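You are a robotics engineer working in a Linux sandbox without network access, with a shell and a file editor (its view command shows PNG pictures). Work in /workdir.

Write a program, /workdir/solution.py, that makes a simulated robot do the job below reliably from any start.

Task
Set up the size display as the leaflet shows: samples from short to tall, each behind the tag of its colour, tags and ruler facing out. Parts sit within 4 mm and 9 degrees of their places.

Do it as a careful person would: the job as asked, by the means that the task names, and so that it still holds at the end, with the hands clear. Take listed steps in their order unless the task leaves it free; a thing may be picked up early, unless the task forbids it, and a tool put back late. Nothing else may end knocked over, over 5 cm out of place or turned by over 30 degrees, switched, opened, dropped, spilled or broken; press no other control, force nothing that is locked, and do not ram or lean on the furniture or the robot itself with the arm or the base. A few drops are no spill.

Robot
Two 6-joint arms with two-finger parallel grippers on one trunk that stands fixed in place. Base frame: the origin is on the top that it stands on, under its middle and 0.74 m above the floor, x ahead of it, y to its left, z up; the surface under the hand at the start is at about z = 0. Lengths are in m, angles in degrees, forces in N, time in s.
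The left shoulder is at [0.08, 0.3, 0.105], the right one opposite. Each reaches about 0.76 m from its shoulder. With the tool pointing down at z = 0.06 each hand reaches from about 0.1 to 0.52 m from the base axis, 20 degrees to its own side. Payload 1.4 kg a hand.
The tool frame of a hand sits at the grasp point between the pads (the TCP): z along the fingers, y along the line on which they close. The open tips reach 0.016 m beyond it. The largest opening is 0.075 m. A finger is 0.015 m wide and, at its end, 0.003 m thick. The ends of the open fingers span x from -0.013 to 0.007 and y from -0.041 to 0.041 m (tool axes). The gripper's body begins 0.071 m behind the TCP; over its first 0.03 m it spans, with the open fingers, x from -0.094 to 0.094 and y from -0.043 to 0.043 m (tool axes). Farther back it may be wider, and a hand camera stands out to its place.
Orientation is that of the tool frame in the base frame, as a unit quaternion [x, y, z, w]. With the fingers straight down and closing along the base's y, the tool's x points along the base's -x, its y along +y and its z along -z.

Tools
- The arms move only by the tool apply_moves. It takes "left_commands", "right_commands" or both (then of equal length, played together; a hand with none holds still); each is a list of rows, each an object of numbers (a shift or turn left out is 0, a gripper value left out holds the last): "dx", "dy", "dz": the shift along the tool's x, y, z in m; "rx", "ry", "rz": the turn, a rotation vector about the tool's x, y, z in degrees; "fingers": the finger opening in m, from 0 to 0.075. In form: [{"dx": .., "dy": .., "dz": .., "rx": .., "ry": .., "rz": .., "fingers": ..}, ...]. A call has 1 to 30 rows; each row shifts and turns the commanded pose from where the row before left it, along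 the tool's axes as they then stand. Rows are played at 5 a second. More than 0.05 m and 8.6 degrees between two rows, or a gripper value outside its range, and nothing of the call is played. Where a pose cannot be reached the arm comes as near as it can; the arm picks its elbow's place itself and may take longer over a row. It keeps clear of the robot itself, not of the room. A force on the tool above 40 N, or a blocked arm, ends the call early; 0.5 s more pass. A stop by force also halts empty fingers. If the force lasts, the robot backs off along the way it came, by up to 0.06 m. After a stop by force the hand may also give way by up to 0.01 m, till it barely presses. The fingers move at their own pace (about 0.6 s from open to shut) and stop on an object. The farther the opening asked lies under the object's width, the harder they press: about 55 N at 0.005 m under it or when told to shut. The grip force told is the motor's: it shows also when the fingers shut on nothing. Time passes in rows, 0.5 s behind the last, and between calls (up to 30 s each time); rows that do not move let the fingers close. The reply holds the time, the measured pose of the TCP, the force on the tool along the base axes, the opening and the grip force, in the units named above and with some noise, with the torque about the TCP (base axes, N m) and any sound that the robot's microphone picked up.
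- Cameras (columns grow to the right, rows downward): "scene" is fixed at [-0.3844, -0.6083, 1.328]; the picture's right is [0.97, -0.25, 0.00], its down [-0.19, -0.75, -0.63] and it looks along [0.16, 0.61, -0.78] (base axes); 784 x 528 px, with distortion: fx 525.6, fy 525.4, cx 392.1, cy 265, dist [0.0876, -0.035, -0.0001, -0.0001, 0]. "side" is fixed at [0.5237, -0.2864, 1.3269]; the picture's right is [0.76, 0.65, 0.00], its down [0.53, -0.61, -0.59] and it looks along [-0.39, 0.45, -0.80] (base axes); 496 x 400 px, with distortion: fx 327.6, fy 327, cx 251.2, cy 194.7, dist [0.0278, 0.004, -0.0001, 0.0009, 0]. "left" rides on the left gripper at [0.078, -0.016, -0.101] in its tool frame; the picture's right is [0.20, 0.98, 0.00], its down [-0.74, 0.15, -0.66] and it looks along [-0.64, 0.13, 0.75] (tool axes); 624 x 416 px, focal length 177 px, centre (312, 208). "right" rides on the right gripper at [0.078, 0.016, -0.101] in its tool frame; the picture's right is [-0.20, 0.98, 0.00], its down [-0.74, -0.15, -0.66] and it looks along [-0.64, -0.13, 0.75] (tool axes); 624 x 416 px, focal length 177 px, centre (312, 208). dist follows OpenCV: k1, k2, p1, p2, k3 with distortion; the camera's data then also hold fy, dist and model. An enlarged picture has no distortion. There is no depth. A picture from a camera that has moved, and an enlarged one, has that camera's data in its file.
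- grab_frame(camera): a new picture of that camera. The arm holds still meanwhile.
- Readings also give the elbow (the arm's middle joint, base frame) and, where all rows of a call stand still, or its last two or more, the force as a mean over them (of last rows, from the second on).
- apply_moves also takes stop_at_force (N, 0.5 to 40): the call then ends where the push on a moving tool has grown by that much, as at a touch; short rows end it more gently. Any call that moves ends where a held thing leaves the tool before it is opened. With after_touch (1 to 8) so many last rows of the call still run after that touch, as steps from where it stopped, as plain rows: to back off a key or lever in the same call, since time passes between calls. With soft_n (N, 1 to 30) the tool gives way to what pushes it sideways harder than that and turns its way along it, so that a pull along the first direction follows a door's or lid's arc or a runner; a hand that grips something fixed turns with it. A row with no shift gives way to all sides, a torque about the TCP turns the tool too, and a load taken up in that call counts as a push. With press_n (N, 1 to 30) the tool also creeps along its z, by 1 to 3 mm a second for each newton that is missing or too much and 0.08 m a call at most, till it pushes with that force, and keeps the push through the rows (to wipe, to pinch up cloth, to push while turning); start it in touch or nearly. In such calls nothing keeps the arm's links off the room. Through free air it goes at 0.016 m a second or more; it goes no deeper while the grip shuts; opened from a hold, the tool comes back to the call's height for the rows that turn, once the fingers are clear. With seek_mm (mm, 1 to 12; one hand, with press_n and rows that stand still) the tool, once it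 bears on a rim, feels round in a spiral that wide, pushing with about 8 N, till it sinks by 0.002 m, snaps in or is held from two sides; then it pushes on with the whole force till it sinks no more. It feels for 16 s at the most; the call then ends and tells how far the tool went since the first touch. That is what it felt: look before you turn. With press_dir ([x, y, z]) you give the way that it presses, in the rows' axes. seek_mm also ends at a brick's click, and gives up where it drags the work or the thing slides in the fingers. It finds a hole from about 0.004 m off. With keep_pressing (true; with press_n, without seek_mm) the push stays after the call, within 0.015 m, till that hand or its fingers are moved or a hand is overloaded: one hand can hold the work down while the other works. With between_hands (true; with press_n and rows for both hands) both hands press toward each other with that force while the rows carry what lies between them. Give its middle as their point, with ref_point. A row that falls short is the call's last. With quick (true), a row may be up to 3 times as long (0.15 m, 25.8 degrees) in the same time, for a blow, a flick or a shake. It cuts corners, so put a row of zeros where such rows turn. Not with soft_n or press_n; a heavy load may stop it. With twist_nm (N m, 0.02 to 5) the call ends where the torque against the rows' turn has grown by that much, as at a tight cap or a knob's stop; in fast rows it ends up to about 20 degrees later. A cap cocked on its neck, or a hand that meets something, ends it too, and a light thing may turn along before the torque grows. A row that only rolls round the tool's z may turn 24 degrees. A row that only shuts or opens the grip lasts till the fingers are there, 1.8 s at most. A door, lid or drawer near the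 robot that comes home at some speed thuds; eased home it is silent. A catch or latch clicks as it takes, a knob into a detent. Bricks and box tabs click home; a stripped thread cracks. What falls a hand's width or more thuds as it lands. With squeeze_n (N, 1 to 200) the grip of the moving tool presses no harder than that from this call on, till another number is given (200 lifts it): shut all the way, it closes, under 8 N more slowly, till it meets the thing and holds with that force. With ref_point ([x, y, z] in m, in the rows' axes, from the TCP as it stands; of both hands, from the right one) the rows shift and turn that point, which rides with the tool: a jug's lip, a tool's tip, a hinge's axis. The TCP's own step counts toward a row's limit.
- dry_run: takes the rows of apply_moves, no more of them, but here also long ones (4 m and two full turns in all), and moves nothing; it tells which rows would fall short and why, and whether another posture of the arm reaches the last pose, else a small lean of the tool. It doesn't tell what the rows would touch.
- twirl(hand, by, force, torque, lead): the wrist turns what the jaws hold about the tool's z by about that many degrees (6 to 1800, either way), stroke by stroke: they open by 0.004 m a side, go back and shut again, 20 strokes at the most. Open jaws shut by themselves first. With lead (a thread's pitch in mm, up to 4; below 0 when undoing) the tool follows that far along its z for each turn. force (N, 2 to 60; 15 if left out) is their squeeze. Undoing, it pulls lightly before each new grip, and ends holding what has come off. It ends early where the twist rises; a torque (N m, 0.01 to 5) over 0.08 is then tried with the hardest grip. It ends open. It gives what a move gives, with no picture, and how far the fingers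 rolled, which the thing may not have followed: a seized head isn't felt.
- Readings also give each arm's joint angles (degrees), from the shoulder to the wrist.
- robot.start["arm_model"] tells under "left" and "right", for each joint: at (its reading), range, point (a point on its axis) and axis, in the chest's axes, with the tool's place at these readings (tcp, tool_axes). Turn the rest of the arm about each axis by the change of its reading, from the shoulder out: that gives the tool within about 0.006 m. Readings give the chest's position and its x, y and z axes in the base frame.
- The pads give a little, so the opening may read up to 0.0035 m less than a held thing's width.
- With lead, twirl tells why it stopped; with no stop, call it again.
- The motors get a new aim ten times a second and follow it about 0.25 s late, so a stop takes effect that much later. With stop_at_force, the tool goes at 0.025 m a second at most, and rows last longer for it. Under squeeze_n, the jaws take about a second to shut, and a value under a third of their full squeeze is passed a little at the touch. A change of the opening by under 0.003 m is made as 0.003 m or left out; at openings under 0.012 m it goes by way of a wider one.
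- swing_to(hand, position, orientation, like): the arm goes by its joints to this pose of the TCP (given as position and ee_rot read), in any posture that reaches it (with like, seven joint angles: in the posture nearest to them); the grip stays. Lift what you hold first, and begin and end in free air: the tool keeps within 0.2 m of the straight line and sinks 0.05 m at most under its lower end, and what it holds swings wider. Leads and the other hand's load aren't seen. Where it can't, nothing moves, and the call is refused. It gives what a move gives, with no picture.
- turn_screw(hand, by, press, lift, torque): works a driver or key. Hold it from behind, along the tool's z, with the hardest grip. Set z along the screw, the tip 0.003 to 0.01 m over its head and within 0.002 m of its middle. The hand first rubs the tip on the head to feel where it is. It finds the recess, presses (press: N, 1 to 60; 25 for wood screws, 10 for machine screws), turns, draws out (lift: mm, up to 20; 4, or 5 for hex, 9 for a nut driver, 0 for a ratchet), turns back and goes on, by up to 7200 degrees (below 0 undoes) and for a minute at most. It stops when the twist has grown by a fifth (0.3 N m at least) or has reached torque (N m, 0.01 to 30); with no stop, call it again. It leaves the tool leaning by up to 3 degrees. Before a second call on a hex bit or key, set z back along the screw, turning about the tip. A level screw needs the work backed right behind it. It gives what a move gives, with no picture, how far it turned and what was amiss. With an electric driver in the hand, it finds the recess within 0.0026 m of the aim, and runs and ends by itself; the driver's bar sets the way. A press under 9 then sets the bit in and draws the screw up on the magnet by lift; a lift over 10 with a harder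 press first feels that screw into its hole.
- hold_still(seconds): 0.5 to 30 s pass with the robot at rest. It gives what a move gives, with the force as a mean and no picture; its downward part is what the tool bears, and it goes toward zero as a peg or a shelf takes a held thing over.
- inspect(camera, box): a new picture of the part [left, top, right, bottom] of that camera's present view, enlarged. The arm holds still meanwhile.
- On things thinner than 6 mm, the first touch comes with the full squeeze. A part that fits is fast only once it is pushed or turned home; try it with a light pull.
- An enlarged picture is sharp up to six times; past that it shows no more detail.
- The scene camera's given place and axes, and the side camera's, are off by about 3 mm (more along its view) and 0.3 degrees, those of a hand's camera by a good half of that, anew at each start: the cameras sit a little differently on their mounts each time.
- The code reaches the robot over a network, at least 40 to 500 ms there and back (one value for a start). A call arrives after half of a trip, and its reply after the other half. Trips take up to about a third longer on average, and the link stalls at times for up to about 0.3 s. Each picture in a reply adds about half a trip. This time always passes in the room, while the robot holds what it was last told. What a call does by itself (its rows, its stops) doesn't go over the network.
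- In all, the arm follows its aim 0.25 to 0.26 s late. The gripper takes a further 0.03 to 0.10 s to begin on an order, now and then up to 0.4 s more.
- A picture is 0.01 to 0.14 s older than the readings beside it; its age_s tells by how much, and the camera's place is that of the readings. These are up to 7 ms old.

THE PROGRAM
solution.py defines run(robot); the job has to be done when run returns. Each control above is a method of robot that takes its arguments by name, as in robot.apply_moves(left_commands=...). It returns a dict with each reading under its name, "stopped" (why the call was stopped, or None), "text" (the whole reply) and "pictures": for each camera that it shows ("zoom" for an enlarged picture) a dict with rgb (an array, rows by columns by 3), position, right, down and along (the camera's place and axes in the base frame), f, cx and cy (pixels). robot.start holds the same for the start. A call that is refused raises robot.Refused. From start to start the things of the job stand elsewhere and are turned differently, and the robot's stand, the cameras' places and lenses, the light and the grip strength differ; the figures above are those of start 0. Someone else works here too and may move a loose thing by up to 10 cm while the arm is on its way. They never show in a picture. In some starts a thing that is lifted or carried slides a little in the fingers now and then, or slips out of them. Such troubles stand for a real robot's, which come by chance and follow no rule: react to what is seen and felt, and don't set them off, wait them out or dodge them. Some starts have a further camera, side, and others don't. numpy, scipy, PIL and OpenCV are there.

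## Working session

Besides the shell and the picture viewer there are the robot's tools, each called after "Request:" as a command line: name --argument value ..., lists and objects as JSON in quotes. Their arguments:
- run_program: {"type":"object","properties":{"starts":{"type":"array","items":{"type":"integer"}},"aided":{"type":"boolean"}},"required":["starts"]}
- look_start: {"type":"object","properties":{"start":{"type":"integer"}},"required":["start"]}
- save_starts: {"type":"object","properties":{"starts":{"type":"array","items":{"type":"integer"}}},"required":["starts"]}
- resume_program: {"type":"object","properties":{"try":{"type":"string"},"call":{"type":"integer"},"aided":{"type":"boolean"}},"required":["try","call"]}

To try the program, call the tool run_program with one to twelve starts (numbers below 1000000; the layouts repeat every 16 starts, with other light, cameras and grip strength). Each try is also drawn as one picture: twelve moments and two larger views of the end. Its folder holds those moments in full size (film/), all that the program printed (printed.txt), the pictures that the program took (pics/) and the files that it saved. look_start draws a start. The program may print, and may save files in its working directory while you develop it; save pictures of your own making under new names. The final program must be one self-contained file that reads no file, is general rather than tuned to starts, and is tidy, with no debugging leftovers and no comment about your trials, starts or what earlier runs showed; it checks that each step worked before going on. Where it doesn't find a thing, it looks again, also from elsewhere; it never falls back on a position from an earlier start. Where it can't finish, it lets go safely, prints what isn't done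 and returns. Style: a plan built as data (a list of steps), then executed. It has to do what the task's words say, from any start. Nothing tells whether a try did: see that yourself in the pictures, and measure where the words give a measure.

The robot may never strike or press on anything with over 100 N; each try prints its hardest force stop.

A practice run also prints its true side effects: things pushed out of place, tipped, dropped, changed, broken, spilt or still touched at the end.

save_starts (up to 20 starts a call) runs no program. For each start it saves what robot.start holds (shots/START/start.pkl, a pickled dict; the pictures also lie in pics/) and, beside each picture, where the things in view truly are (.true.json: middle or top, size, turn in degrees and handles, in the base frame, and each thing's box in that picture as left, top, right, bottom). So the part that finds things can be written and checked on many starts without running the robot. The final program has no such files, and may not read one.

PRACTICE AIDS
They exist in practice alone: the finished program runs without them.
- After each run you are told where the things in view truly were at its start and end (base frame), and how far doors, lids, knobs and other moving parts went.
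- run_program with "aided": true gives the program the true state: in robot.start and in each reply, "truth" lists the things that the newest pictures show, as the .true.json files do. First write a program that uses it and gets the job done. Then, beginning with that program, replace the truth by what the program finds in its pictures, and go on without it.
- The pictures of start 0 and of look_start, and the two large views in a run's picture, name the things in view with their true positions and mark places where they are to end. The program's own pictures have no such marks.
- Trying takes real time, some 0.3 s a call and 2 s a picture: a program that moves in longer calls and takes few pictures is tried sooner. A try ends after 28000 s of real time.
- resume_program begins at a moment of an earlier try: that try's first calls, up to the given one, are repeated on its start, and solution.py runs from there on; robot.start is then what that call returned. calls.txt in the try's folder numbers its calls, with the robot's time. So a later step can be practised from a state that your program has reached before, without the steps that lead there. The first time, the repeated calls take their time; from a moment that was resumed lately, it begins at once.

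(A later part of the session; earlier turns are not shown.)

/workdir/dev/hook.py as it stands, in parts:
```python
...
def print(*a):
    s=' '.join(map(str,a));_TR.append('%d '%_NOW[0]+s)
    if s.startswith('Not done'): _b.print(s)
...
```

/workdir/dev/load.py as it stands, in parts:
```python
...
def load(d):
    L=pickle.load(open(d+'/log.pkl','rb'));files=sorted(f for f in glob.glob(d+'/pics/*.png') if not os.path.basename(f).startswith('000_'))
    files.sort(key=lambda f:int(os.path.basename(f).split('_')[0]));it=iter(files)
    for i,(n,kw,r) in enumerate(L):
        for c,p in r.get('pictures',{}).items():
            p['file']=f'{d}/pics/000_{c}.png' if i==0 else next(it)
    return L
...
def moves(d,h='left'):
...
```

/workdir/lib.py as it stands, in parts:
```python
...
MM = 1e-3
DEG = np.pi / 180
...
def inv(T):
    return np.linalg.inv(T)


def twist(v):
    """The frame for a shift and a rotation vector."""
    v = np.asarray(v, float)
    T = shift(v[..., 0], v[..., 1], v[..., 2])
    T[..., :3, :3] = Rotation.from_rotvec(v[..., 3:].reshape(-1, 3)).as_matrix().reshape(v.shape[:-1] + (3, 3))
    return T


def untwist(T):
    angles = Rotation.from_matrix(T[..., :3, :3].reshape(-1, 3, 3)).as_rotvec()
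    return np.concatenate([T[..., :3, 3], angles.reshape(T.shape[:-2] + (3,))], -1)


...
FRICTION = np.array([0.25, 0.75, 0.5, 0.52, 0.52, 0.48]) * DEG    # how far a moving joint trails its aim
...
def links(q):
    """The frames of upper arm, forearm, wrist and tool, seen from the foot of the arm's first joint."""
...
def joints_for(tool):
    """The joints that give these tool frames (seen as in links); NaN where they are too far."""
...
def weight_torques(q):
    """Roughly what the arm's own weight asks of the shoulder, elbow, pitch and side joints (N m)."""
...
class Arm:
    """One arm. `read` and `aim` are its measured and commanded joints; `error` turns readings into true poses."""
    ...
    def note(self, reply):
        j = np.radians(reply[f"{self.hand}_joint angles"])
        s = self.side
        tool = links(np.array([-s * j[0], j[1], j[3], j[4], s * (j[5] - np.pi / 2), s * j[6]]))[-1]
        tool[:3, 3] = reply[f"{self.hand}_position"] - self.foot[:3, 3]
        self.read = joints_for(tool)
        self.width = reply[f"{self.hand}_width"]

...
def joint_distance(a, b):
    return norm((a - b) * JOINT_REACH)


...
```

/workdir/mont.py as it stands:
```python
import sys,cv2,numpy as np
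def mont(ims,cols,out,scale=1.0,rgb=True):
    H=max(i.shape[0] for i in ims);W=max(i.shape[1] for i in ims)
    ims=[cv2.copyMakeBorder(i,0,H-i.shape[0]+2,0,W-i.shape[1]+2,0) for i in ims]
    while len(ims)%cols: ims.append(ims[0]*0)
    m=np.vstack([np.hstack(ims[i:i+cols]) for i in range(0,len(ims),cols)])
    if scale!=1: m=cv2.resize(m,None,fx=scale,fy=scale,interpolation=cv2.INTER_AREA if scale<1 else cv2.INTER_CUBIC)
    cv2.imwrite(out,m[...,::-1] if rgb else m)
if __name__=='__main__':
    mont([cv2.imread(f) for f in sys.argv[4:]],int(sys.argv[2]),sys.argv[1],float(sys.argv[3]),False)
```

```bash
cd /workdir; cat dev/load.py; cat dev/t_all.py; python3 -c "import matplotlib; print(matplotlib.__version__)"
```

```text
import sys,glob,pickle,os; sys.path.insert(0,'/workdir')
from lib import *
from mont import mont
np.set_printoptions(precision=3,suppress=True,linewidth=170)
def load(d):
    L=pickle.load(open(d+'/log.pkl','rb'));files=sorted(f for f in glob.glob(d+'/pics/*.png') if not os.path.basename(f).startswith('000_'))
    files.sort(key=lambda f:int(os.path.basename(f).split('_')[0]));it=iter(files)
    for i,(n,kw,r) in enumerate(L):
        for c,p in r.get('pictures',{}).items():
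            p['file']=f'{d}/pics/000_{c}.png' if i==0 else next(it)
    return L
def rgb(p): return cv2.imread(p['file'])[...,::-1].copy()
def sdir(n): return glob.glob(f'/workdir/runs/01[01]_start{32+n}')[0]
def truth_of(L):
    out=[]
    for n,kw,r in L:
        for t in r.get('truth',[]) or []:
            if not any(o['name']==t['name'] and norm(np.subtract(o['centre'],t['centre']))<.01 for o in out): out.append(t)
    return out
def views_of(d):
    L=load(d)
    class R: start=L[0][2]
    arms={h:Arm(R,h) for h in SIDES};V=[];cmd={h:links(a.read)[-1] for h,a in arms.items()}
    for n,kw,r in L[1:]:
        if n=='apply_moves':
            for h,a in arms.items():
                for row in kw.get(h+'_commands',[]): cmd[h]=cmd[h]@twist([row.get(k,0)*u for k,u in zip(("dx","dy","dz","rx","ry","rz"),(1,1,1,DEG,DEG,DEG))])
                a.note(r);a.aim=joints_for(cmd[h])
        elif n in('grab_frame','inspect'):
            p=list(r['pictures'].values())[0];v=View(arms[kw['camera']],dict(p,rgb=rgb(p)));v.file=p['file'];V.append(v)
    for a in arms.values():
        W=[v.rgb for v in V if v.arm is a and v.f<200]
        if W: a.gains=whiteness(W)
    return arms,V,truth_of(L)
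def draw(v,things,im=None,k=1):
    im=cv2.resize(v.rgb,None,fx=k,fy=k,interpolation=cv2.INTER_CUBIC) if im is None else im
    for t in things:
        P=apply(t.pose,t.shape.edges(apply(inv(t.pose),v.camera[:3,3]))[0]);h=v.hidden(P,[o for o in things if o is not t])
        for p,hh in zip(v.project(P),h):
            if v.inside(p): cv2.circle(im,tuple(((p*k-.5)*16).astype(int)),12,(255,0,255) if not hh else (0,200,255),-1,cv2.LINE_AA,4)
    return im
ORDER=['pill capsule','monocular','penlight','key light','match case']
def scene(n):
    arms,V,T=views_of(sdir(n));E,B=pickle.load(open(f'/workdir/tmp/cal{n}.pkl','rb'))
    for h,a in arms.items(): a.error=E[h]
    for v in V: v.locate()
    tb=[t for t in T if t['name']=='display board'][0];G=B@inv(standing(*tb['centre'][:2],tb['yaw']*DEG))
    P=lambda t:G@standing(*t['centre'][:2],t['yaw']*DEG,t['foot_top_z'][0])
    th=[Thing('board',BOARD,B)];ru=[t for t in T if t['name']=='short ruler'][0];th.append(Thing('ruler',RULER,P(ru)))
    tags=sorted([t for t in T if t['name']=='size tag'],key=lambda t:-t['centre'][1])
    R=P(tags[0]);R=R@shift(.135-norm(np.subtract(tags[0]['centre'],ru['centre'])[:2]),0,-.012)
    for k,x in zip(ORDER,PLACES): th.append(Thing(k+' tag',TAGS[k],R@shift(x*MM,0,.012)))
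    th.append(Thing('rack',RACK,R))
    for t in T:
        if t['name']=='plinth': th.append(Thing('plinth',PLINTH,P(t)))
        if t['name'] in SAMPLES: th.append(Thing(t['name'],SAMPLES[t['name']],P(t)))
    return arms,V,th
def crop(v,shape,pose,things=(),size=240,slack=3):
    eye=v.camera[:3,3];P=apply(pose,shape.edges(apply(inv(pose),eye))[0]);uv=v.project(P);keep=v.inside(uv,4);keep[keep]=~v.hidden(P[keep],things)
    off,_=v.find_edges(shape,pose,slack,things);c=v.project(apply(pose,shape.corners));c=c[v.inside(c,-100)] if v.inside(c,-100).any() else c
    m=(c.max(0)+c.min(0))/2;k=size/(np.ptp(c,axis=0).max()*1.25+12);A=np.array([[k,0,size/2-k*(m[0]-.5)-.5],[0,k,size/2-k*(m[1]-.5)-.5]])
    im=cv2.warpAffine(v.rgb,A,(size,size),flags=cv2.INTER_CUBIC);im=(255*(im/255)**.7).astype(np.uint8)
    for p,o in zip(uv[keep],off): cv2.circle(im,tuple((((p-m)*k+size/2-.5)*16).astype(int)),18,(255,0,0) if np.isnan(o) else (0,255,0) if abs(o)<1.3 else (255,255,0),-1,cv2.LINE_AA,4)
    return im
def fake_scene(n):
    arms,V,th=scene(n);S=Scene.__new__(Scene);S.arms=list(arms.values());S.board=th[0];S.things=list(th)
    S.things+=[Thing('leaflet',LEAFLET,p,8*MM) for p in pickle.load(open(f'/workdir/tmp/leaf{n}.pkl','rb'))]
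    pen=[t for t in th if t.name=='penlight'][0]
    W=[v for v in V if v.f<200]
    tray=settle(TRAY,V,best_oblong(votes(V,GRID+UP*.02,BROWN)*(norm(GRID-pen.pose[:3,3])<.16)*(th[[t.name for t in th].index('rack')].distance(GRID)>.005),TRAY),S.things,yaw=2*DEG);S.things.append(Thing('tray',TRAY,tray.pose))
    S.wide=W;S.map_clutter();return S,V
def moves(d,h='left'):
    L=load(d)
    class R: start=L[0][2]
    a=Arm(R,h);cmd=links(a.read)[-1];out=[]
    for i,(nm,kw,r) in enumerate(L):
        if nm=='apply_moves' and h+'_commands' in kw and 'refused' not in r:
            A=[joints_for(cmd)]
            for row in kw[h+'_commands']: cmd=cmd@twist([row.get(k,0)*u for k,u in zip(("dx","dy","dz","rx","ry","rz"),(1,1,1,DEG,DEG,DEG))]);A.append(joints_for(cmd))
            q0=a.read;a.note(r);out.append(dict(i=i,aims=np.array(A),q0=q0,q=a.read,kw=kw,r=r))
            if r['stopped'] or any('out of reach' in k for k in r): cmd=links(a.read)[-1]
    return out
ALLSHAPES=dict(board=BOARD,rack=RACK,tray=TRAY,leaflet=LEAFLET,plinth=PLINTH,ruler=RULER,**SAMPLES,**{k+' tag':s for k,s in TAGS.items()})
def fits(d):
    L=load(d);F=pickle.load(open(d+'/fits.pkl','rb'))
    class R: start=L[0][2]
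    for f in F:
        def mk(f=f):
            a=Arm(R,f['hand']);a.error=f['error'];a.gains=f['gains'];a.read=f['q'];a.aim=f['q']+f['pull'];a.width=f['width']
            k=f['call']
            while not L[k][2].get('pictures'): k-=1
            p=list(L[k][2]['pictures'].values())[0];return View(a,dict(p,rgb=rgb(p))),(ALLSHAPES[f['shape']] if isinstance(f['shape'],str) else Group([Thing(n,ALLSHAPES[n],P) for n,P in f['shape']])),[Thing(n,ALLSHAPES[n],P) for n,P in f['things']]
        f['make']=mk
    return F
def show_fit(f,pose=None,k=1):
    v,shape,things=f['make']();pose=f['pose'] if pose is None else pose;eye=v.camera[:3,3];P=apply(pose,shape.edges(apply(inv(pose),eye))[0]);uv=v.project(P);keep=v.inside(uv,4);keep[keep]=~v.hidden(P[keep],things)
    off,_=v.find_edges(shape,pose,4,things,f.get("lenient",False));im=(255*(cv2.resize(v.rgb,None,fx=k,fy=k)/255)**.7).astype(np.uint8)
    for p,o in zip(uv[keep],off): cv2.circle(im,tuple(((p*k-.5)*16).astype(int)),28,(255,0,0) if np.isnan(o) else (0,255,0) if abs(o)<1.3 else (255,255,0),-1,cv2.LINE_AA,4)
    cv2.putText(im,'%d %s %.2f %d'%(f['call'],f['shape'] if isinstance(f['shape'],str) else f['shape'][0][0],f['support'],f['count']),(5,20),0,.7,(255,0,255),2);return im
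from load import *
import lib,time
# t_all.py dirs : rebuild scenes (calibration cached in tmp/c_*.pkl) and compare with the truth
lib.print=lambda *a:None
def one(d):
    arms,V,T=views_of(d);key='/workdir/tmp/c_'+os.path.basename(d)+'.pkl'
    for h,a in arms.items(): a.gains=whiteness([v.rgb for v in V[:84] if v.arm is a and v.f<200])
    n=84
    if os.path.exists(d+'/trace.txt'):
        c=[int(l.split()[0]) for l in open(d+'/trace.txt') if ' tray ' in l and 'see' not in l][-1];n=sum(int(os.path.basename(v.file).split('_')[0])>=0 for v in V[:sum(bool(r.get('pictures')) for _,_,r in load(d)[1:c+1])])
    V=V[:n]
    if not os.path.exists(key):
        b=find_board(V[:84])
        if n>84: b=calibrate(V,calibrate(V,b,10*MM),4*MM)
        pickle.dump(({h:a.error for h,a in arms.items()},b),open(key,'wb'))
    E,b=pickle.load(open(key,'rb'))
    for h,a in arms.items(): a.error=E[h]
    for v in V: v.locate()
    M={};_s=lib.search
    def s(shape,*a,**k):
        F=_s(shape,*a,**k);M.setdefault(id(shape),[]).extend(F);return F
    lib.search=s;t=time.time();S=Scene(list(arms.values()),V,b);lib.search=_s
    tb=[t for t in T if t['name']=='display board'][0];G=b@inv(standing(*tb['centre'][:2],tb['yaw']*DEG));out=[]
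    T0=[t for t in truth_of(load(d)[:125])]
    for nm,sh in [('plinth',PLINTH)]+list(SAMPLES.items()):
        F=M[id(sh)];P=[apply(G,[*t['centre'][:2],0]) for t in T0 if t['name']==nm]
        hit=lambda f,p:norm((f.pose[:3,3]-p)[:2])<.015
        out.append(nm[:3]+' '+','.join('%d'%(100*max([merit(f) for f in F if hit(f,p)]+[0])) for p in P)+'/%d'%(100*max([merit(f) for f in F if not any(hit(f,p) for p in P)]+[0])))
    print(os.path.basename(d),' '.join(out),'rack',len(S.like(RACK)),'leaf',len(S.like(LEAFLET)),'%ds'%(time.time()-t),flush=True)
for d in sys.argv[1:]: one(d)Traceback (most recent call last):
  File "<string>", line 1, in <module>
    import matplotlib; print(matplotlib.__version__)
    ^^^^^^^^^^^^^^^^^
ModuleNotFoundError: No module named 'matplotlib'
```

```bash
cd /workdir/dev; export OMP_NUM_THREADS=1; cat > t_lead2.py <<'E'
from load import *
np.set_printoptions(precision=1,suppress=True,linewidth=200,sign=' ')
d,h=sys.argv[1:3]
M=moves('/workdir/runs/'+d,h)
for m in M[::int(sys.argv[3])][:70]:
    A=m['aims'];s=np.sign(m['q']-m['q0'])*(abs(m['q']-m['q0'])>2*DEG)
    if len(A)<6: continue
    lead=(A[-1]-m['q'])
    D=untwist(links(A[-1])[-1]@inv(links(m['q']+s*FRICTION)[-1]))
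    print(m['i'],np.round(m['q']/DEG).astype(int),'bias',np.where(s!=0,(lead-s*FRICTION)/DEG,np.nan),'g',weight_torques(m['q']), 'STOP' if m['r']['stopped'] or any('out of reach' in k for k in m['r']) else '')
E
python3 t_lead2.py 018_start86 left 3
```

```text
1 [  0 -31  90  85   0  -1] bias [ nan  0.7 -0.5  0.2  nan  nan] g [ 0.2  3.9  0.9 -0. ] 
8 [-50 -31  90  85 -14  90] bias [-0.1  nan  nan  nan  nan  nan] g [ 0.1  3.9  0.9  0.1] 
20 [ 40 -30  90  85 -16  91] bias [-0.3  nan  nan  nan  nan  nan] g [ 0.3  4.   0.8  0.1] 
32 [100 -30  90  85   8 -48] bias [ nan  nan  nan  nan -0.2  0.1] g [ 0.2  3.9  0.9 -0.1] 
41 [ 41 -31  90  85  14 -90] bias [ -1.  nan  nan  nan  nan  nan] g [ 0.2  3.9  0.9 -0.1] 
53 [-50 -30  90  85  15 -89] bias [ 0.4  nan  nan  nan  nan  nan] g [ 0.3  4.   0.8 -0.1] 
62 [ 60 -30  90  85   0   0] bias [-0.4  nan  nan  nan  0.2  0.4] g [ 0.3  4.   0.8  0. ] 
131 [-11  34  59  86  -2  -9] bias [-0.1  0.2 -0.3  0.1  0.  -0.3] g [ 8.3  4.2  0.   0. ] 
137 [  7 -28 120  43 -13 -10] bias [ nan  0.4 -0.1 -0.2  0.6  0.2] g [ 1.7  5.2  1.1  0.1] 
149 [ 15  29  80  63   1  67] bias [-0.2  0.1 -0.6  0.3 -0.2  0.3] g [ 8.1  4.5  0.2 -0. ] 
164 [ 10  35  76  66  13  70] bias [ nan  nan  nan  nan  nan  nan] g [ 8.6  4.3  0.1 -0.1] 
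167 [  7  33  72  73  13  74] bias [-0.2 -0.4  0.   0.3  nan  0.4] g [ 8.3  4.3  0.1 -0.1] 
172 [ 36  27  92  55  12  54] bias [ 0.1 -0.2  nan -0.5  nan -0.1] g [ 7.6  4.3  0.2 -0.1] 
178 [ 36  26  90  57  12  54] bias [ nan  nan -0.3  0.4  nan  nan] g [ 7.7  4.4  0.2 -0.1] 
194 [  4  32  80  68  13  77] bias [-0.3  0.4  0.8  1.8 -1.3  nan] g [ 8.2  4.3  0.  -0.1] 
202 [ 48  27  87  54  -8 -26] bias [ nan  nan  nan  nan  nan  nan] g [ 7.9  4.5  0.3  0.1] 
212 [ -6  22  91  62  -9 -93] bias [ nan  nan  nan -0.1 -0.1  nan] g [ 7.1  4.4  0.1  0.1] 
230 [ -7  31  75  77 -19 -91] bias [-0.3  nan -0.2  0.   nan  0.1] g [ 8.   4.2 -0.1  0.2] 
235 [ 73   8 117  72   1  -5] bias [ nan  nan  0.3 -0.3  nan  nan] g [ 4.6  3.5 -0.4 -0. ] 
242 [-26  31  86  65  23 -71] bias [ 0.1  0.2 -0.6  0.6  0.4  1.4] g [ 7.9  4.1 -0.  -0.2] 
254 [-27  33  87  62  24 -70] bias [ nan  nan  nan  nan  nan  nan] g [ 8.1  4.1 -0.  -0.2] 
257 [-23  36  79  71  13 -75] bias [-0.3  0.7  0.   0.7 -1.8  0.4] g [ 8.4  4.  -0.2 -0.1] 
265 [ 32  51  49  53 -18 -29] bias [ nan -0.4  1.2  nan  nan  nan] g [ 10.7   4.9   0.6   0.2] 
274 [ 31  62  31  61 -18 -27] bias [ nan -1.9  3.5 -2.1  nan  nan] g [ 11.4   4.9   0.7   0.2] 
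280 [-14  22  92  56 -29 -84] bias [ nan  nan  nan -0.5  nan  nan] g [ 7.2  4.4  0.2  0.3] 
290 [-15  22  93  54 -28 -83] bias [ nan  nan  nan  nan  nan  nan] g [ 7.3  4.5  0.3  0.3] 
293 [-14  22  92  55 -28 -83] bias [ nan  nan  nan  nan  nan  nan] g [ 7.3  4.5  0.3  0.3] 
308 [-13  23  93  53 -30 -85] bias [ nan  nan  nan  nan  nan  nan] g [ 7.3  4.5  0.3  0.3] 
317 [ 50  -6 134  29 -28 -43] bias [-0.9 -0.5  0.1  1.4  nan  0.8] g [ 3.7  4.5  0.6  0.2] 
329 [-55  28  80  58   0  12] bias [ nan  1.  -2.2  nan  nan  nan] g [ 8.1  4.6  0.3 -0. ] 
338 [-55  34  73  59   0  11] bias [ nan  nan  nan  nan  nan  nan] g [ 8.8  4.6  0.4  0. ] 
348 [  13   13  100   38    0   25] bias [ nan  nan  nan  nan  nan  nan] g [ 6.6  4.9  0.7 -0. ] 
359 [-37  55  40  65   7  22] bias [ nan  2.3 -4.3  nan  nan  nan] g [10.8  4.7  0.5 -0.1] 
```

```bash
cd /workdir/dev; export OMP_NUM_THREADS=1; cat > t_lead2.py <<'E'
from load import *
np.set_printoptions(precision=1,suppress=True,linewidth=200,sign=' ')
d,h=sys.argv[1:3]
M=moves('/workdir/runs/'+d,h)
lag=np.zeros(6)
for m in M:
    A=m['aims'];dq=m['q']-m['q0']
    for k in range(1,len(A)):
        lag=np.clip(lag+(A[k]-A[k-1])/FRICTION,-1,1)
    if not int(sys.argv[3])<=m['i']<=int(sys.argv[4]): continue
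    Ta=links(A[-1])[-1];Te=links(m['q']+lag*FRICTION)[-1]
    print(m['i'],len(A)-1,np.round(m['q']/DEG).astype(int),'bias',(A[-1]-m['q']-lag*FRICTION)/DEG,'D',(Ta-Te)[:3,3]/MM,untwist(Ta@inv(Te))[3:]/DEG,'F' if 'fingers' in m['kw'][h+'_commands'][0] else '','STOP' if m['r']['stopped'] or any('out of reach' in k for k in m['r']) else '')
E
python3 t_lead2.py 018_start86 left 225 370
```

```text
225 12 [ -6  23  93  60 -11 -92] bias [-0.2 -0.2 -0.1  2.1 -1.1  0.1] D [-8.6 -3.9  1.2] [-0.9  1.9 -0.2]  
226 13 [ -3  32  81  72 -19 -96] bias [-0.4  0.8  0.   2.1 -1.   0.6] D [-10.6  -4.9  -4.1] [-0.8  3.1  0.3]  
227 4 [ -3  32  80  72 -18 -96] bias [-0.3  0.5  1.2 -0.   0.5  0.4] D [-7.  -0.  -8.4] [ 0.6  1.8  0. ]  
228 2 [ -3  32  80  72 -18 -96] bias [-0.3  0.5  0.6 -0.2  0.6  0.6] D [-3.2 -0.4 -6.1] [ 0.7  1.1  0.2]  
229 1 [ -2  32  80  72 -18 -96] bias [-0.4  0.6  0.5 -0.1  0.7  0.7] D [-3.3 -0.4 -6.1] [ 0.8  1.2  0.2] F 
230 8 [ -7  31  75  77 -19 -91] bias [-0.3 -0.2 -0.2  0.   0.1  0.1] D [ 0.5 -1.9  2. ] [ 0.1 -0.3 -0.2]  
232 30 [ 53  14 102  69 -13 -26] bias [ 0.  -0.1  0.2  0.2 -0.1  0. ] D [-1.  -1.5  0.1] [-0.3  0.1  0. ]  
233 13 [ 73   9 114  74   0  -5] bias [-0.1 -0.1  0.2 -0.1  0.  -0.1] D [ 0.1 -0.6 -0.2] [-0.   0.  -0.2]  
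235 6 [ 73   8 117  72   1  -5] bias [-0.1 -0.2  0.3 -0.3 -0.   0.1] D [ 0.4 -0.4 -0.8] [ 0.2 -0.1  0. ]  
236 9 [ 74   6 126  66   0  -6] bias [ 0.   0.   0.  -0.   0.1 -0. ] D [-0.5 -0.  -0.2] [-0.   0.1 -0.1]  
237 4 [ 74   6 127  65   1  -6] bias [-0.2  0.1  0.1 -0.1  0.2  0.2] D [-0.1 -0.2 -0.5] [ 0.   0.3  0. ]  
238 1 [ 74   6 127  65   1  -6] bias [-0.1  0.1 -0.  -0.  -0.1  0.3] D [ 0.7 -0.1 -0.3] [-0.   0.   0.2] F 
239 6 [ 74   4 124  69   1  -6] bias [ 0.  -0.2  0.2  0.4  0.1 -0. ] D [-1.  -2.1  0.7] [-0.4  0.2 -0. ]  
241 30 [  8  11  95  57  -1 -58] bias [-0.4 -0.5  0.2 -0.2  0.3  0.5] D [ 0.1 -1.9  2.3] [ 0.3 -0.5  0.1]  
242 20 [-26  31  86  65  23 -71] bias [-0.4  0.2 -0.6  0.6  0.4  0.5] D [-0.  -1.9  2.1] [ 0.3 -0.2  0. ]  
245 5 [-26  32  87  64  24 -71] bias [-0.3  0.1 -0.7  0.3  0.3  0.2] D [ 1.9 -2.3  2.8] [ 0.1 -0.5 -0.1]  
247 4 [-27  32  87  63  24 -71] bias [-0.2 -0.1 -0.4  0.2  0.3  0.1] D [ 1.2 -1.1  3.1] [ 0.1 -0.5 -0.1]  
248 4 [-27  32  87  63  25 -70] bias [-0.2 -0.1 -0.1  0.4  0.   0.1] D [-1.1 -0.8  1.1] [ 0.1  0.2 -0.1]  
249 4 [-27  32  87  63  24 -70] bias [-0.2  0.1 -0.7  0.4  0.3  0.1] D [ 1.9 -1.7  2.8] [ 0.1 -0.4 -0.1]  
250 4 [-27  32  87  64  24 -70] bias [-0.2  0.  -0.3 -0.2  0.2 -0. ] D [ 2.1 -2.1  1.5] [-0.1 -0.6 -0.2]  
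251 4 [-27  32  87  63  24 -70] bias [-0.2 -0.1 -0.2  0.1  0.2 -0. ] D [ 0.5 -1.2  1.8] [ 0.1 -0.2 -0.2]  
252 4 [-27  32  87  63  24 -70] bias [-0.2  0.1 -0.3  0.3  0.2 -0. ] D [ 0.4 -1.1  1.4] [ 0.2 -0.1 -0.2]  
253 4 [-27  32  87  63  24 -70] bias [-0.2  0.3 -0.3  0.4  0.2 -0.1] D [-0.2 -0.6 -0.3] [ 0.4  0.3 -0.2]  
254 12 [-27  33  87  62  24 -70] bias [-0.3 -0.2 -0.1  0.7 -0.  -0. ] D [-1.9 -1.1  1.8] [ 0.2  0.4 -0.3]  
255 4 [-27  33  87  63  23 -70] bias [-0.4 -0.1 -0.2  0.7 -1.1  0. ] D [-3.2 -4.  -0.3] [-0.8  0.9 -0.3]  
256 12 [-27  33  86  64  22 -70] bias [-0.5 -0.1  0.1  0.6 -1.9  0. ] D [-5.3 -6.  -2.2] [-1.4  1.3 -0.3]  
257 12 [-23  36  79  71  13 -75] bias [-0.3  0.7  0.   0.7 -1.8  0.4] D [-6.2 -4.7 -6.3] [-1.1  1.9  0.4]  
258 4 [-23  37  79  71  13 -75] bias [-0.   1.1  0.2  0.2 -1.1  0.2] D [-4.6 -1.5 -8.9] [-0.5  1.8  0.4]  
259 2 [-23  36  79  71  13 -75] bias [-0.   1.  -0.   0.4 -0.5  0.4] D [-3.3 -0.3 -6.6] [ 0.1  1.4  0.4]  
260 1 [-23  36  79  71  13 -75] bias [ 0.   1.  -0.1  0.1 -0.5  0.3] D [-1.6 -0.6 -6.8] [-0.1  1.   0.4] F 
261 7 [-23  35  75  77  13 -75] bias [-0.3  0.1 -0.7  0.6 -0.5  0.3] D [-0.6 -3.3  1.5] [-0.5  0.1  0.1]  
263 30 [ 33  48  53  53 -18 -28] bias [-0.2 -0.3  0.9 -0.8  0.   0.4] D [ 1.  -2.2 -1.6] [-0.1 -0.1  0.1]  
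265 6 [ 32  51  49  53 -18 -29] bias [-0.3 -0.4  1.2 -1.   0.1  0.6] D [ 0.8 -2.6 -1.8] [-0.1 -0.1  0.3]  
266 9 [ 32  58  40  55 -18 -28] bias [-0.5 -0.2  2.9 -1.6  0.2  0.2] D [ -1.3  -5.7 -12.4] [-0.5  1.  -0.2]  
267 4 [ 31  57  41  53 -18 -27] bias [-0.8  0.9  2.3  0.4  0.4 -0.1] D [ -7.3 -11.6 -22.6] [-1.5  3.3 -0.7]  
268 4 [ 31  57  42  53 -18 -27] bias [-0.5  2.1  2.4  0.7  0.9 -0.6] D [-12.6  -9.2 -34.2] [-1.6  4.9 -0.6]  
269 4 [ 31  59  42  53 -18 -27] bias [ 0.   1.2  1.8  1.   1.1  0.1] D [-13.3  -3.9 -21.5] [-1.2  3.9  0.6]  
270 4 [ 31  59  40  56 -17 -28] bias [-0.3 -0.9  1.6 -0.9  0.1  0.3] D [ 0.4 -2.7  1.2] [ 0.1 -0.2  0. ]  
271 4 [ 31  58  42  54 -17 -28] bias [-0.  -0.5  0.1 -0.1  0.   0.6] D [ 0.8 -0.4  4.5] [-0.  -0.4  0.4]  
272 4 [ 31  59  40  55 -18 -28] bias [-0.3 -0.5  1.8 -1.1 -0.1  0.4] D [ 0.  -3.7 -4. ] [-0.4  0.2  0. ]  
273 1 [ 31  59  40  54 -18 -28] bias [-0.3 -0.6  1.9 -0.8  0.2  0.3] D [-1.6 -3.7 -3.8] [-0.2  0.5  0.1] F 
274 6 [ 31  62  31  61 -18 -27] bias [-0.3 -1.9  3.5 -2.1  0.1  0.1] D [ 0.5 -3.1  1.2] [ 0.3 -0.4 -0.2]  
276 30 [-13  22  90  59 -28 -84] bias [-0.3  0.  -0.5  0.  -0.4  0.3] D [ 0.9 -3.8  2.5] [-0.5 -0.2 -0.2]  
277 3 [-13  22  91  59 -28 -84] bias [-0.4 -0.2 -0.1 -0.2 -0.3  0.4] D [-0.  -4.1  2.5] [-0.4 -0.3 -0.1]  
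280 5 [-14  22  92  56 -29 -84] bias [-0.6  0.   0.7 -0.5  0.8  0.1] D [-2.3 -1.5 -3.9] [ 0.8  0.1 -0.4]  
282 4 [-14  22  93  55 -29 -84] bias [-0.8  0.6  1.3 -0.4  0.7 -0.1] D [ -7.   -1.8 -10.6] [ 1.1  1.3 -0.8]  
283 4 [-14  21  93  55 -29 -84] bias [-0.9  1.3  1.7  0.2  1.4  0.1] D [-11.8   0.8 -17.3] [ 2.2  2.8 -0.7]  
284 4 [-14  21  94  54 -28 -84] bias [-1.   2.1  1.8  1.   1.9  0. ] D [-16.    2.9 -23.6] [ 3.1  4.2 -0.8]  
285 4 [-14  21  94  54 -28 -84] bias [-1.   3.   1.8  1.7  2.1  0. ] D [-20.1   5.  -29.2] [ 3.7  5.7 -0.7]  
286 4 [-14  21  94  54 -28 -84] bias [-1.   3.7  1.9  2.3  2.2  0.1] D [-24.1   6.4 -33.9] [ 4.2  7.1 -0.7]  
287 4 [-14  22  93  55 -28 -84] bias [-0.9  4.1  2.1  2.8  2.   0.1] D [-28.1   7.1 -37.2] [ 4.3  8.3 -0.7]  
288 4 [-14  22  93  55 -28 -84] bias [-0.9  5.3  2.6 -0.4  2.  -0.1] D [-19.4   4.7 -47.6] [ 3.9  6.7 -0.8]  
289 12 [-15  22  92  55 -28 -83] bias [-1.1  5.   3.2 -0.9  2.3 -0.1] D [-20.    4.7 -48.4] [ 4.2  6.4 -1. ]  
290 12 [-15  22  93  54 -28 -83] bias [-1.1  5.3  2.9 -0.   2.  -0.2] D [-22.6   4.6 -49.2] [ 4.1  7.2 -1. ]  
291 12 [-15  22  93  54 -28 -83] bias [-1.2  5.1  3.2 -0.1  2.2 -0.1] D [-24.2   4.4 -50. ] [ 4.2  7.4 -1.1]  
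292 12 [-15  23  93  54 -28 -83] bias [-1.3  5.   3.5 -0.   2.3  0.1] D [-25.7   4.4 -50.5] [ 4.4  7.6 -1. ]  
293 5 [-14  22  92  55 -28 -83] bias [-0.7  0.1 -0.4  0.1  1.2  0.2] D [ 1.  -1.5  0.8] [ 1.1 -0.5 -0.3]  
294 4 [-14  22  92  57 -28 -84] bias [-0.5  0.  -1.   0.6  0.8  0.6] D [ 1.  -1.8  3.9] [ 0.6 -0.2  0.1]  
297 5 [-13  22  93  56 -29 -84] bias [-0.4  0.4  0.2 -1.   0.6  0.6] D [ 1.5 -1.7 -3.7] [ 0.5 -0.2  0.2]  
299 4 [-13  21  94  55 -30 -85] bias [-0.8  1.3  0.3 -1.3  1.2  0.1] D [ 1.9 -2.5 -9.8] [ 1.2  0.  -0.5]  
300 4 [-13  21  94  55 -30 -85] bias [-0.4  2.1  0.4 -1.6  0.9  0.3] D [  2.3  -0.8 -15.1] [ 1.1  0.7 -0.1]  
301 4 [-13  21  94  55 -30 -85] bias [-0.5  2.8  0.5 -1.9  1.7  0.3] D [  2.3   0.9 -21. ] [ 2.   1.1 -0. ]  
302 4 [-13  21  94  55 -30 -85] bias [-0.6  3.5  0.5 -2.   2.3  0.2] D [  2.1   2.4 -26.5] [ 2.7  1.6 -0. ]  
303 4 [-13  22  94  55 -30 -85] bias [-0.6  4.   0.9 -2.3  3.   0.2] D [  1.    4.3 -31.8] [ 3.5  1.9 -0. ]  
304 4 [-13  22  93  55 -29 -85] bias [-0.6  4.2  1.8 -3.1  3.5  0.1] D [ -0.4   6.5 -36.8] [ 4.   2.  -0.1]  
305 4 [-13  22  93  55 -30 -85] bias [-0.6  5.8  1.8 -3.5  3.5  0.1] D [ -1.5   6.7 -48. ] [ 4.3  3.3 -0.1]  
306 12 [-13  23  93  55 -30 -85] bias [-0.9  5.5  2.4 -3.7  4.1 -0.4] D [ -3.    6.6 -48.7] [ 4.9  2.9 -0.8]  
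307 12 [-13  23  93  53 -30 -85] bias [-0.9  5.2  2.7 -1.4  3.8 -0.5] D [-14.    7.9 -49.2] [ 5.1  5.2 -0.9]  
308 12 [-13  23  93  53 -30 -85] bias [-1.1  5.3  2.6 -1.   3.8 -0.5] D [-15.5   7.5 -49.6] [ 5.2  5.6 -0.9]  
309 12 [-13  23  93  50 -29 -85] bias [-1.1  5.   2.9  1.5  2.9 -0. ] D [-28.2   6.9 -50.9] [ 5.   8.5 -0.7]  
310 5 [-13  23  93  50 -29 -85] bias [-0.6  0.4 -0.6  1.6  1.1 -0. ] D [-4.  -0.3 -1.8] [ 1.3  1.  -0.3]  
311 4 [-13  22  93  50 -29 -86] bias [-0.6  0.1 -0.6  1.   0.9  0.3] D [-2.3 -1.2  0.2] [ 1.   0.6 -0. ]  
312 4 [-13  23  93  50 -29 -85] bias [-0.6  0.1 -0.5  1.   0.9  0.2] D [-2.3 -1.4  0.6] [ 0.9  0.5 -0.2]  
313 4 [-13  23  93  50 -29 -85] bias [-0.4  0.  -0.5  0.9  0.7  0.3] D [-1.7 -0.8  1. ] [ 0.7  0.4 -0. ]  
314 4 [-13  22  93  50 -29 -85] bias [-0.5  0.2 -0.9  1.1  0.7  0.3] D [-1.  -1.6  1.8] [ 0.7  0.4 -0.1]  
315 4 [-13  22  93  50 -29 -85] bias [-0.5 -0.1 -0.8  0.9  0.7  0.2] D [-0.3 -2.   3.5] [ 0.6 -0.1 -0.2]  
316 4 [-13  22  93  50 -29 -86] bias [-0.5 -0.  -0.8  0.8  0.7  0.3] D [-0.2 -1.8  3.2] [ 0.6 -0.  -0.1]  
317 30 [ 50  -6 134  29 -28 -43] bias [-0.9 -0.5  0.1  0.3  0.4  0.8] D [ 1.2 -4.4  0.8] [-0.2  0.3 -0.1]  
318 1 [ 50  -6 134  29 -28 -43] bias [-0.9 -0.5  0.2  0.2  0.4  0.9] D [ 1.3 -4.3  0.8] [-0.2  0.2 -0.1]  
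320 9 [ 50  -6 135  25 -28 -42] bias [-0.6  0.8  2.2  0.7  1.4 -0.1] D [-12.3 -12.6 -16.6] [-2.   3.4 -0.1]  
321 2 [ 50  -6 135  25 -29 -42] bias [-0.5  0.8  0.6  0.6  0.7 -0. ] D [-4.  -5.5 -8.3] [-1.1  1.8 -0.2]  
322 1 [ 50  -5 135  25 -29 -42] bias [-0.5  0.5  0.8  0.4  0.7 -0.1] D [-3.8 -5.7 -7.5] [-0.8  1.6 -0.3] F 
323 7 [ 50  -7 130  32 -28 -42] bias [-0.4 -0.9  0.2  0.5  0.5  0. ] D [-1.  -2.6  2.2] [ 0.4  0.2 -0.2]  
325 1 [ 51  -7 130  32 -29 -42] bias [-0.7 -0.7  0.2  0.2  0.6  0.2] D [ 0.2 -2.7  1.5] [ 0.5  0.3 -0.3] F 
326 30 [-39  18  81  49   3 -14] bias [-0.3  0.8 -1.7  1.3 -0.   0.3] D [-0.2 -3.3  2.5] [ 0.   0.4 -0. ]  
327 14 [-55  25  83  58   1  12] bias [-0.1  1.  -2.4  1.3 -0.4 -0.1] D [ 1.3 -5.   3.9] [-0.3  0.3 -0.2]  
329 7 [-55  28  80  58   0  12] bias [-0.1  1.  -2.2  1.4 -0.2  0.3] D [ 0.7 -3.8  3.2] [-0.   0.4  0.2]  
330 9 [-55  34  77  56   0  11] bias [-0.1  1.2 -2.5  1.1 -0.1  0.6] D [ 2.  -5.6  2.2] [-0.2  0.1  0.4]  
331 4 [-55  36  73  56   0  11] bias [-0.2  0.8 -1.9  1.  -0.   0.4] D [ 0.6 -4.   2.2] [-0.1  0.1  0.2]  
332 4 [-55  35  75  57   0  11] bias [-0.1  0.5 -1.9  1.1  0.   0.3] D [ 1.6 -3.8  5.1] [-0.3 -0.2  0.2]  
333 4 [-55  35  74  58   0  11] bias [ 0.   0.5 -1.6  0.5  0.   0.1] D [ 2.8 -3.9  4. ] [-0.5 -0.4  0.1]  
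334 4 [-55  35  74  56   0  12] bias [-0.   0.5 -1.6  1.   0.1 -0.1] D [ 1.8 -2.1  3.7] [-0.  -0.2 -0.1]  
335 4 [-55  35  74  56   0  11] bias [-0.1  0.5 -1.7  1.1 -0.1  0.3] D [ 0.3 -2.9  3.7] [-0.1  0.1  0.2]  
336 4 [-55  35  74  57   0  11] bias [-0.1  0.7 -1.7  1.1 -0.2  0.4] D [ 0.3 -2.7  2. ] [-0.   0.3  0.3]  
337 1 [-55  35  73  57   0  11] bias [-0.   0.6 -1.5  0.9 -0.2  0.5] D [ 0.3 -2.7  1.9] [-0.1  0.3  0.4] F 
338 6 [-55  34  73  59   0  11] bias [-0.3  0.7 -2.7  1.6 -0.2  0.2] D [ 0.3 -5.1  6.7] [-0.4 -0.  -0.1]  
340 28 [15 12 97 41 -2 24] bias [-0.7 -0.  -0.4  0.4  0.1  0.5] D [ 1.5 -5.2  2. ] [-0.2 -0.1 -0.2]  
343 5 [14 12 99 39 -1 24] bias [-0.7 -0.1 -0.1 -0.1  0.2  0.6] D [ 2.1 -4.   1.4] [-0.  -0.3 -0. ]  
345 4 [  13   12  100   38    0   25] bias [-0.6 -0.  -0.5  0.3  0.2  0.6] D [ 2.1 -4.   2.7] [-0.  -0.3 -0. ]  
346 4 [  13   13  100   38    0   25] bias [-0.5  0.3 -0.9  0.7  0.1  0.4] D [ 2.2 -3.4  2.3] [-0.1  0.1 -0.1]  
347 4 [  13   13  100   38    0   25] bias [-0.5 -0.2 -0.8  0.4  0.1  0.4] D [ 3.1 -3.2  5.1] [ 0.1 -0.6 -0.1]  
348 12 [  13   13  100   38    0   25] bias [-0.6 -0.1 -0.5  2.1  0.6  0.3] D [-5.  -3.8  1.3] [ 0.1  1.4 -0. ]  
349 18 [ 11  31  74  63   6  25] bias [-0.5  0.5 -0.3  3.3  1.3  0.1] D [-12.9  -2.   -2. ] [ 0.6  3.7 -0.2]  
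350 5 [ 11  31  74  62   6  25] bias [-0.5  0.6  0.7  0.1  1.2  0.4] D [-3.8 -1.1 -7.3] [ 0.9  1.5  0.2]  
351 2 [ 11  31  74  62   6  25] bias [-0.5  0.5  0.5  0.1  0.6  0.5] D [-2.3 -3.  -6.3] [ 0.3  1.2  0.1]  
352 1 [ 11  31  75  62   6  25] bias [-0.5  0.6  0.4  0.2  0.6  0.7] D [-2.2 -3.  -6.4] [ 0.2  1.3  0.3] F 
353 8 [ 10  24  78  65   6  26] bias [-0.7  0.3 -1.   1.2  0.3  0.5] D [ 0.  -4.3  2.9] [ 0.1  0.4 -0.2]  
355 1 [ 10  24  78  66   6  26] bias [-0.5  0.2 -1.   0.6  0.2  0.4] D [ 2.2 -3.   2.9] [ 0.1 -0.2 -0.1] F 
356 22 [-39  45  51  64   8  24] bias [-0.2  2.  -3.9  2.4 -0.4  0.3] D [ 0.6 -4.6  1.7] [-0.1  0.6 -0.1]  
358 6 [-38  47  48  64   7  23] bias [-0.1  2.1 -4.   2.4 -0.2  0.3] D [ 1.1 -3.3  0.3] [ 0.1  0.6  0.1]  
359 9 [-37  55  40  65   7  22] bias [-0.1  2.3 -4.3  2.3 -0.2  0.4] D [ 1.2 -3.6 -0.4] [-0.1  0.4  0.2]  
360 4 [-37  57  36  67   7  22] bias [-0.2  3.  -5.9  3.5 -0.3  0.2] D [-0.4 -3.8  0.2] [ 0.   0.7 -0.1]  
361 4 [-37  58  35  67   7  22] bias [-0.2  3.3 -6.7  3.9 -0.1  0.2] D [ 0.  -3.4  0.7] [ 0.2  0.5 -0.1]  
362 4 [-37  58  33  69   7  22] bias [-0.1  2.7 -5.5  3.1 -0.2  0.4] D [ 0.5 -3.1  0.9] [-0.1  0.4  0.2]  
363 1 [-38  58  33  69   7  22] bias [-0.1  2.8 -5.7  3.1 -0.3  0.3] D [ 1.  -3.4  1. ] [-0.2  0.3  0.1] F 
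364 6 [-37  59  31  71   7  22] bias [-0.2  3.9 -9.4  5.  -0.2  0.4] D [ 1.1 -4.8  7.6] [-0.6 -0.2  0.1]  
366 29 [-5 12 98 50 33 67] bias [-0.7  0.3 -0.9  1.   0.1  0.6] D [ 0.8 -4.3  2.2] [-0.   0.1 -0.2]  
369 5 [-5 12 98 49 32 67] bias [-0.4  0.3 -1.3  1.  -0.2  0.5] D [ 2.4 -3.7  3.9] [-0.3 -0.2 -0.1]  
```

```bash
cd /workdir/dev; export OMP_NUM_THREADS=1; head -c 1500 ../runs/018_start86/calls.txt; echo; cat > t_lead3.py <<'E'
from load import *
np.set_printoptions(precision=1,suppress=True,linewidth=200,sign=' ')
def test(d,h,dp,dr,show=False):
    L=load(d)
    class R: start=L[0][2]
    a=Arm(R,h);cmd=links(a.read)[-1];out=[];lag=np.zeros(6);last=a.read
    for i,(nm,kw,r) in enumerate(L):
        if nm=='apply_moves' and h+'_commands' in kw and 'refused' not in r:
            rows=kw[h+'_commands'];C=[]
            for row in rows:
                cmd=cmd@twist([round(row.get(k,0),n)*u for k,u,n in zip(("dx","dy","dz","rx","ry","rz"),(1,1,1,DEG,DEG,DEG),(dp,)*3+(dr,)*3)]);C.append(cmd)
            for A in joints_for(np.array(C)):
                lag=np.clip(lag+np.nan_to_num(A-last)/FRICTION,-1,1);last=A
            q0=a.read;a.note(r)
            if r['stopped'] or any('out of reach' in k for k in r): cmd=links(a.read)[-1];last=a.read;out.append([i]+[np.nan]*6);continue
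            if len(rows)>14 and joint_distance(q0,a.read)>.1:
                Te=links(a.read+lag*FRICTION)[-1];out.append([i,*(cmd-Te)[:3,3]/MM,*untwist(cmd@inv(Te))[3:]/DEG])
    return np.array(out)
for d in sys.argv[1:]:
    o=test('/workdir/runs/'+d,'left',9,9)
    print(d)
    for k in range(0,len(o),8): print('  ',int(o[k,0]),np.nanmean(o[k:k+8,1:],0),np.nanstd(o[k:k+8,1:],0),'resync'*int(np.isnan(o[k:k+8]).any()))
    print([(dp,dr,round(float(np.sqrt(np.nanmean(test('/workdir/runs/'+d,'left',dp,dr)[:,1:4]**2))),1)) for dp,dr in((9,9),(4,9),(5,9),(9,2),(9,1),(4,2),(4,1))])
E
python3 t_lead3.py 018_start86 018_start88 018_start82
```

```text
1 4.7 s apply_moves
2 9.7 s apply_moves
3 16.4 s apply_moves
4 17.3 s apply_moves
5 17.5 s grab_frame
6 17.9 s inspect
7 18.2 s inspect
8 21.7 s apply_moves
9 21.9 s grab_frame
10 22.3 s inspect
11 22.7 s inspect
12 25.9 s apply_moves
13 26.2 s grab_frame
14 26.6 s inspect
15 26.9 s inspect
16 30.2 s apply_moves
17 30.5 s grab_frame
18 30.9 s inspect
19 31.2 s inspect
20 34.5 s apply_moves
21 34.8 s grab_frame
22 35.1 s inspect
23 35.5 s inspect
24 38.8 s apply_moves
25 39.0 s grab_frame
26 39.4 s inspect
27 39.8 s inspect
28 43.1 s apply_moves
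29 43.3 s grab_frame
30 43.7 s inspect
31 44.0 s inspect
32 50.9 s apply_moves
33 54.2 s apply_moves
34 54.5 s grab_frame
35 54.9 s inspect
36 55.2 s inspect
37 58.5 s apply_moves
38 58.7 s grab_frame
39 59.1 s inspect
40 59.4 s inspect
41 62.9 s apply_moves
42 63.1 s grab_frame
43 63.5 s inspect
44 63.8 s inspect
45 67.3 s apply_moves
46 67.5 s grab_frame
47 67.9 s inspect
48 68.2 s inspect
49 71.5 s apply_moves
50 71.7 s grab_frame
51 72.1 s inspect
52 72.5 s inspect
53 75.8 s apply_moves
54 76.0 s grab_frame
55 76.3 s inspect
56 76.7 s inspect
57 80.0 s apply_moves
58 80.2 s grab_frame
59 80.6 s inspect
60 81.0 s inspect
61 87.8 s apply_moves
62 93.6 s apply_moves
63 100.5 s apply_moves
64 101.4 s apply_moves
65 101.7 s grab_frame
66 102.0 s inspect
67 102.4 s inspect
68 105.8 s apply_moves
69 106.1 s grab_frame
70 106.4 s inspect
71 106.8 s inspect
72 110.1 s apply_moves
73 110.3 s grab_frame
74 110.6 s inspect
75 111.0 s inspect
7
018_start86
   1 [ 0.6 -0.6  0.3 -0.3 -0.1  0. ] [ 1.2  1.4  1.4  0.4  0.3  0.2] 
   131 [ 1.2 -0.4  0.8  0.1 -0.2  0.1] [ 1.1  0.7  1.1  0.2  0.3  0.2] 
   211 [ 0.4 -2.7  1.6 -0.1 -0.1  0. ] [ 0.7  1.   1.6  0.3  0.3  0.1] 
   340 [-2.  -4.   1.9 -0.   1.  -0.1] [ 5.8  1.4  1.9  0.4  1.4  0.1] 
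   444 [-0.2 -4.4  4.  -0.3  0.6 -0.1] [ 4.2  1.6  3.5  0.5  1.   0.2] 
   517 [ 0.4 -3.5  4.1 -0.1  0.4 -0.1] [ 0.8  0.6  1.1  0.2  0.2  0.1] 
   537 [-0.3 -3.2  4.9 -0.1  0.7 -0. ] [ 1.   0.4  1.1  0.2  0.4  0.1] 
   555 [ 0.6 -3.   6.2 -0.3  0.3  0. ] [ 0.9  0.8  1.2  0.2  0.4  0.1] 
   574 [-0.5 -2.9  5.1 -0.1  0.5 -0. ] [ 1.3  0.5  1.6  0.1  0.2  0.2] 
   592 [ 0.3 -3.1  6.5 -0.2  0.3 -0.1] [ 0.8  0.4  0.8  0.2  0.3  0.2] 
[(9, 9, 3.5), (4, 9, 2.2), (5, 9, 3.6), (9, 2, 3.0), (9, 1, 10.3), (4, 2, 1.9), (4, 1, 9.7)]
018_start88
   1 [-0.5  0.6  0.2 -0.2 -0.2 -0.1] [ 1.3  2.2  1.4  0.5  0.3  0.2] 
   129 [-0.3  0.3  0.9  0.1 -0.1 -0.2] [ 0.8  0.7  1.8  0.2  0.3  0.2] 
   172 [ 0.2  0.9  0.6  0.1 -0.3  0. ] [ 0.7  1.   1.5  0.3  0.2  0.1] 
   259 [-2.4 -1.2  2.  -0.3 -0.1  0. ] [ 4.3  1.4  1.5  0.3  1.   0.2] 
   328 [-5.4 -0.4  2.2 -0.   0.6 -0. ] [ 5.3  1.7  2.6  0.4  1.6  0.3] 
   396 [-2.  -1.6  3.2 -0.3 -0.4 -0.1] [ 1.   1.1  3.1  0.4  0.4  0.2] 
   439 [-0.9 -1.2  3.  -0.2 -0.3 -0.1] [ 0.7  1.1  1.6  0.3  0.4  0.2] 
   535 [-0.9 -1.6  2.3 -0.2 -0.4 -0.1] [ 1.   0.8  1.3  0.2  0.3  0.2] 
   637 [-0.7 -1.   1.1 -0.1 -0.4 -0.2] [ 1.3  0.6  1.5  0.2  0.3  0.1] 
[(9, 9, 2.7), (4, 9, 2.1), (5, 9, 2.7), (9, 2, 2.7), (9, 1, 5.1), (4, 2, 2.1), (4, 1, 4.1)]
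018_start82
   1 [ 0.5  0.2  0.5  0.1 -0.2 -0. ] [ 0.6  1.3  1.4  0.5  0.3  0.1] 
   150 [ 0.3 -0.6 -1.5  0.   0.  -0.1] [ 0.7  0.6  0.8  0.2  0.2  0.2] 
   224 [ 0.4 -0.5  0.6  0.2 -0.3 -0. ] [ 0.8  1.   1.3  0.3  0.3  0.2] 
   343 [-2.8  0.6 -0.1  0.2  0.3  0.1] [ 4.4  2.5  1.4  0.7  1.   0.2] 
   416 [ 0.4 -0.4  0.7  0.  -0.5 -0.1] [ 1.   1.2  1.1  0.3  0.2  0.2] 
   479 [ 0.4 -0.9  0.3 -0.1 -0.4 -0.1] [ 0.7  0.6  0.8  0.3  0.1  0.1] 
   528 [ 0.5 -0.9  0.5 -0.1 -0.3 -0.1] [ 1.3  1.2  1.7  0.2  0.3  0.2] 
   621 [-0.3 -0.6  1.4 -0.  -0.2 -0.2] [ 0.7  1.3  1.2  0.2  0.2  0.1] 
[(9, 9, 1.7), (4, 9, 1.7), (5, 9, 1.7), (9, 2, 1.7), (9, 1, 3.5), (4, 2, 1.7), (4, 1, 3.4)]
```

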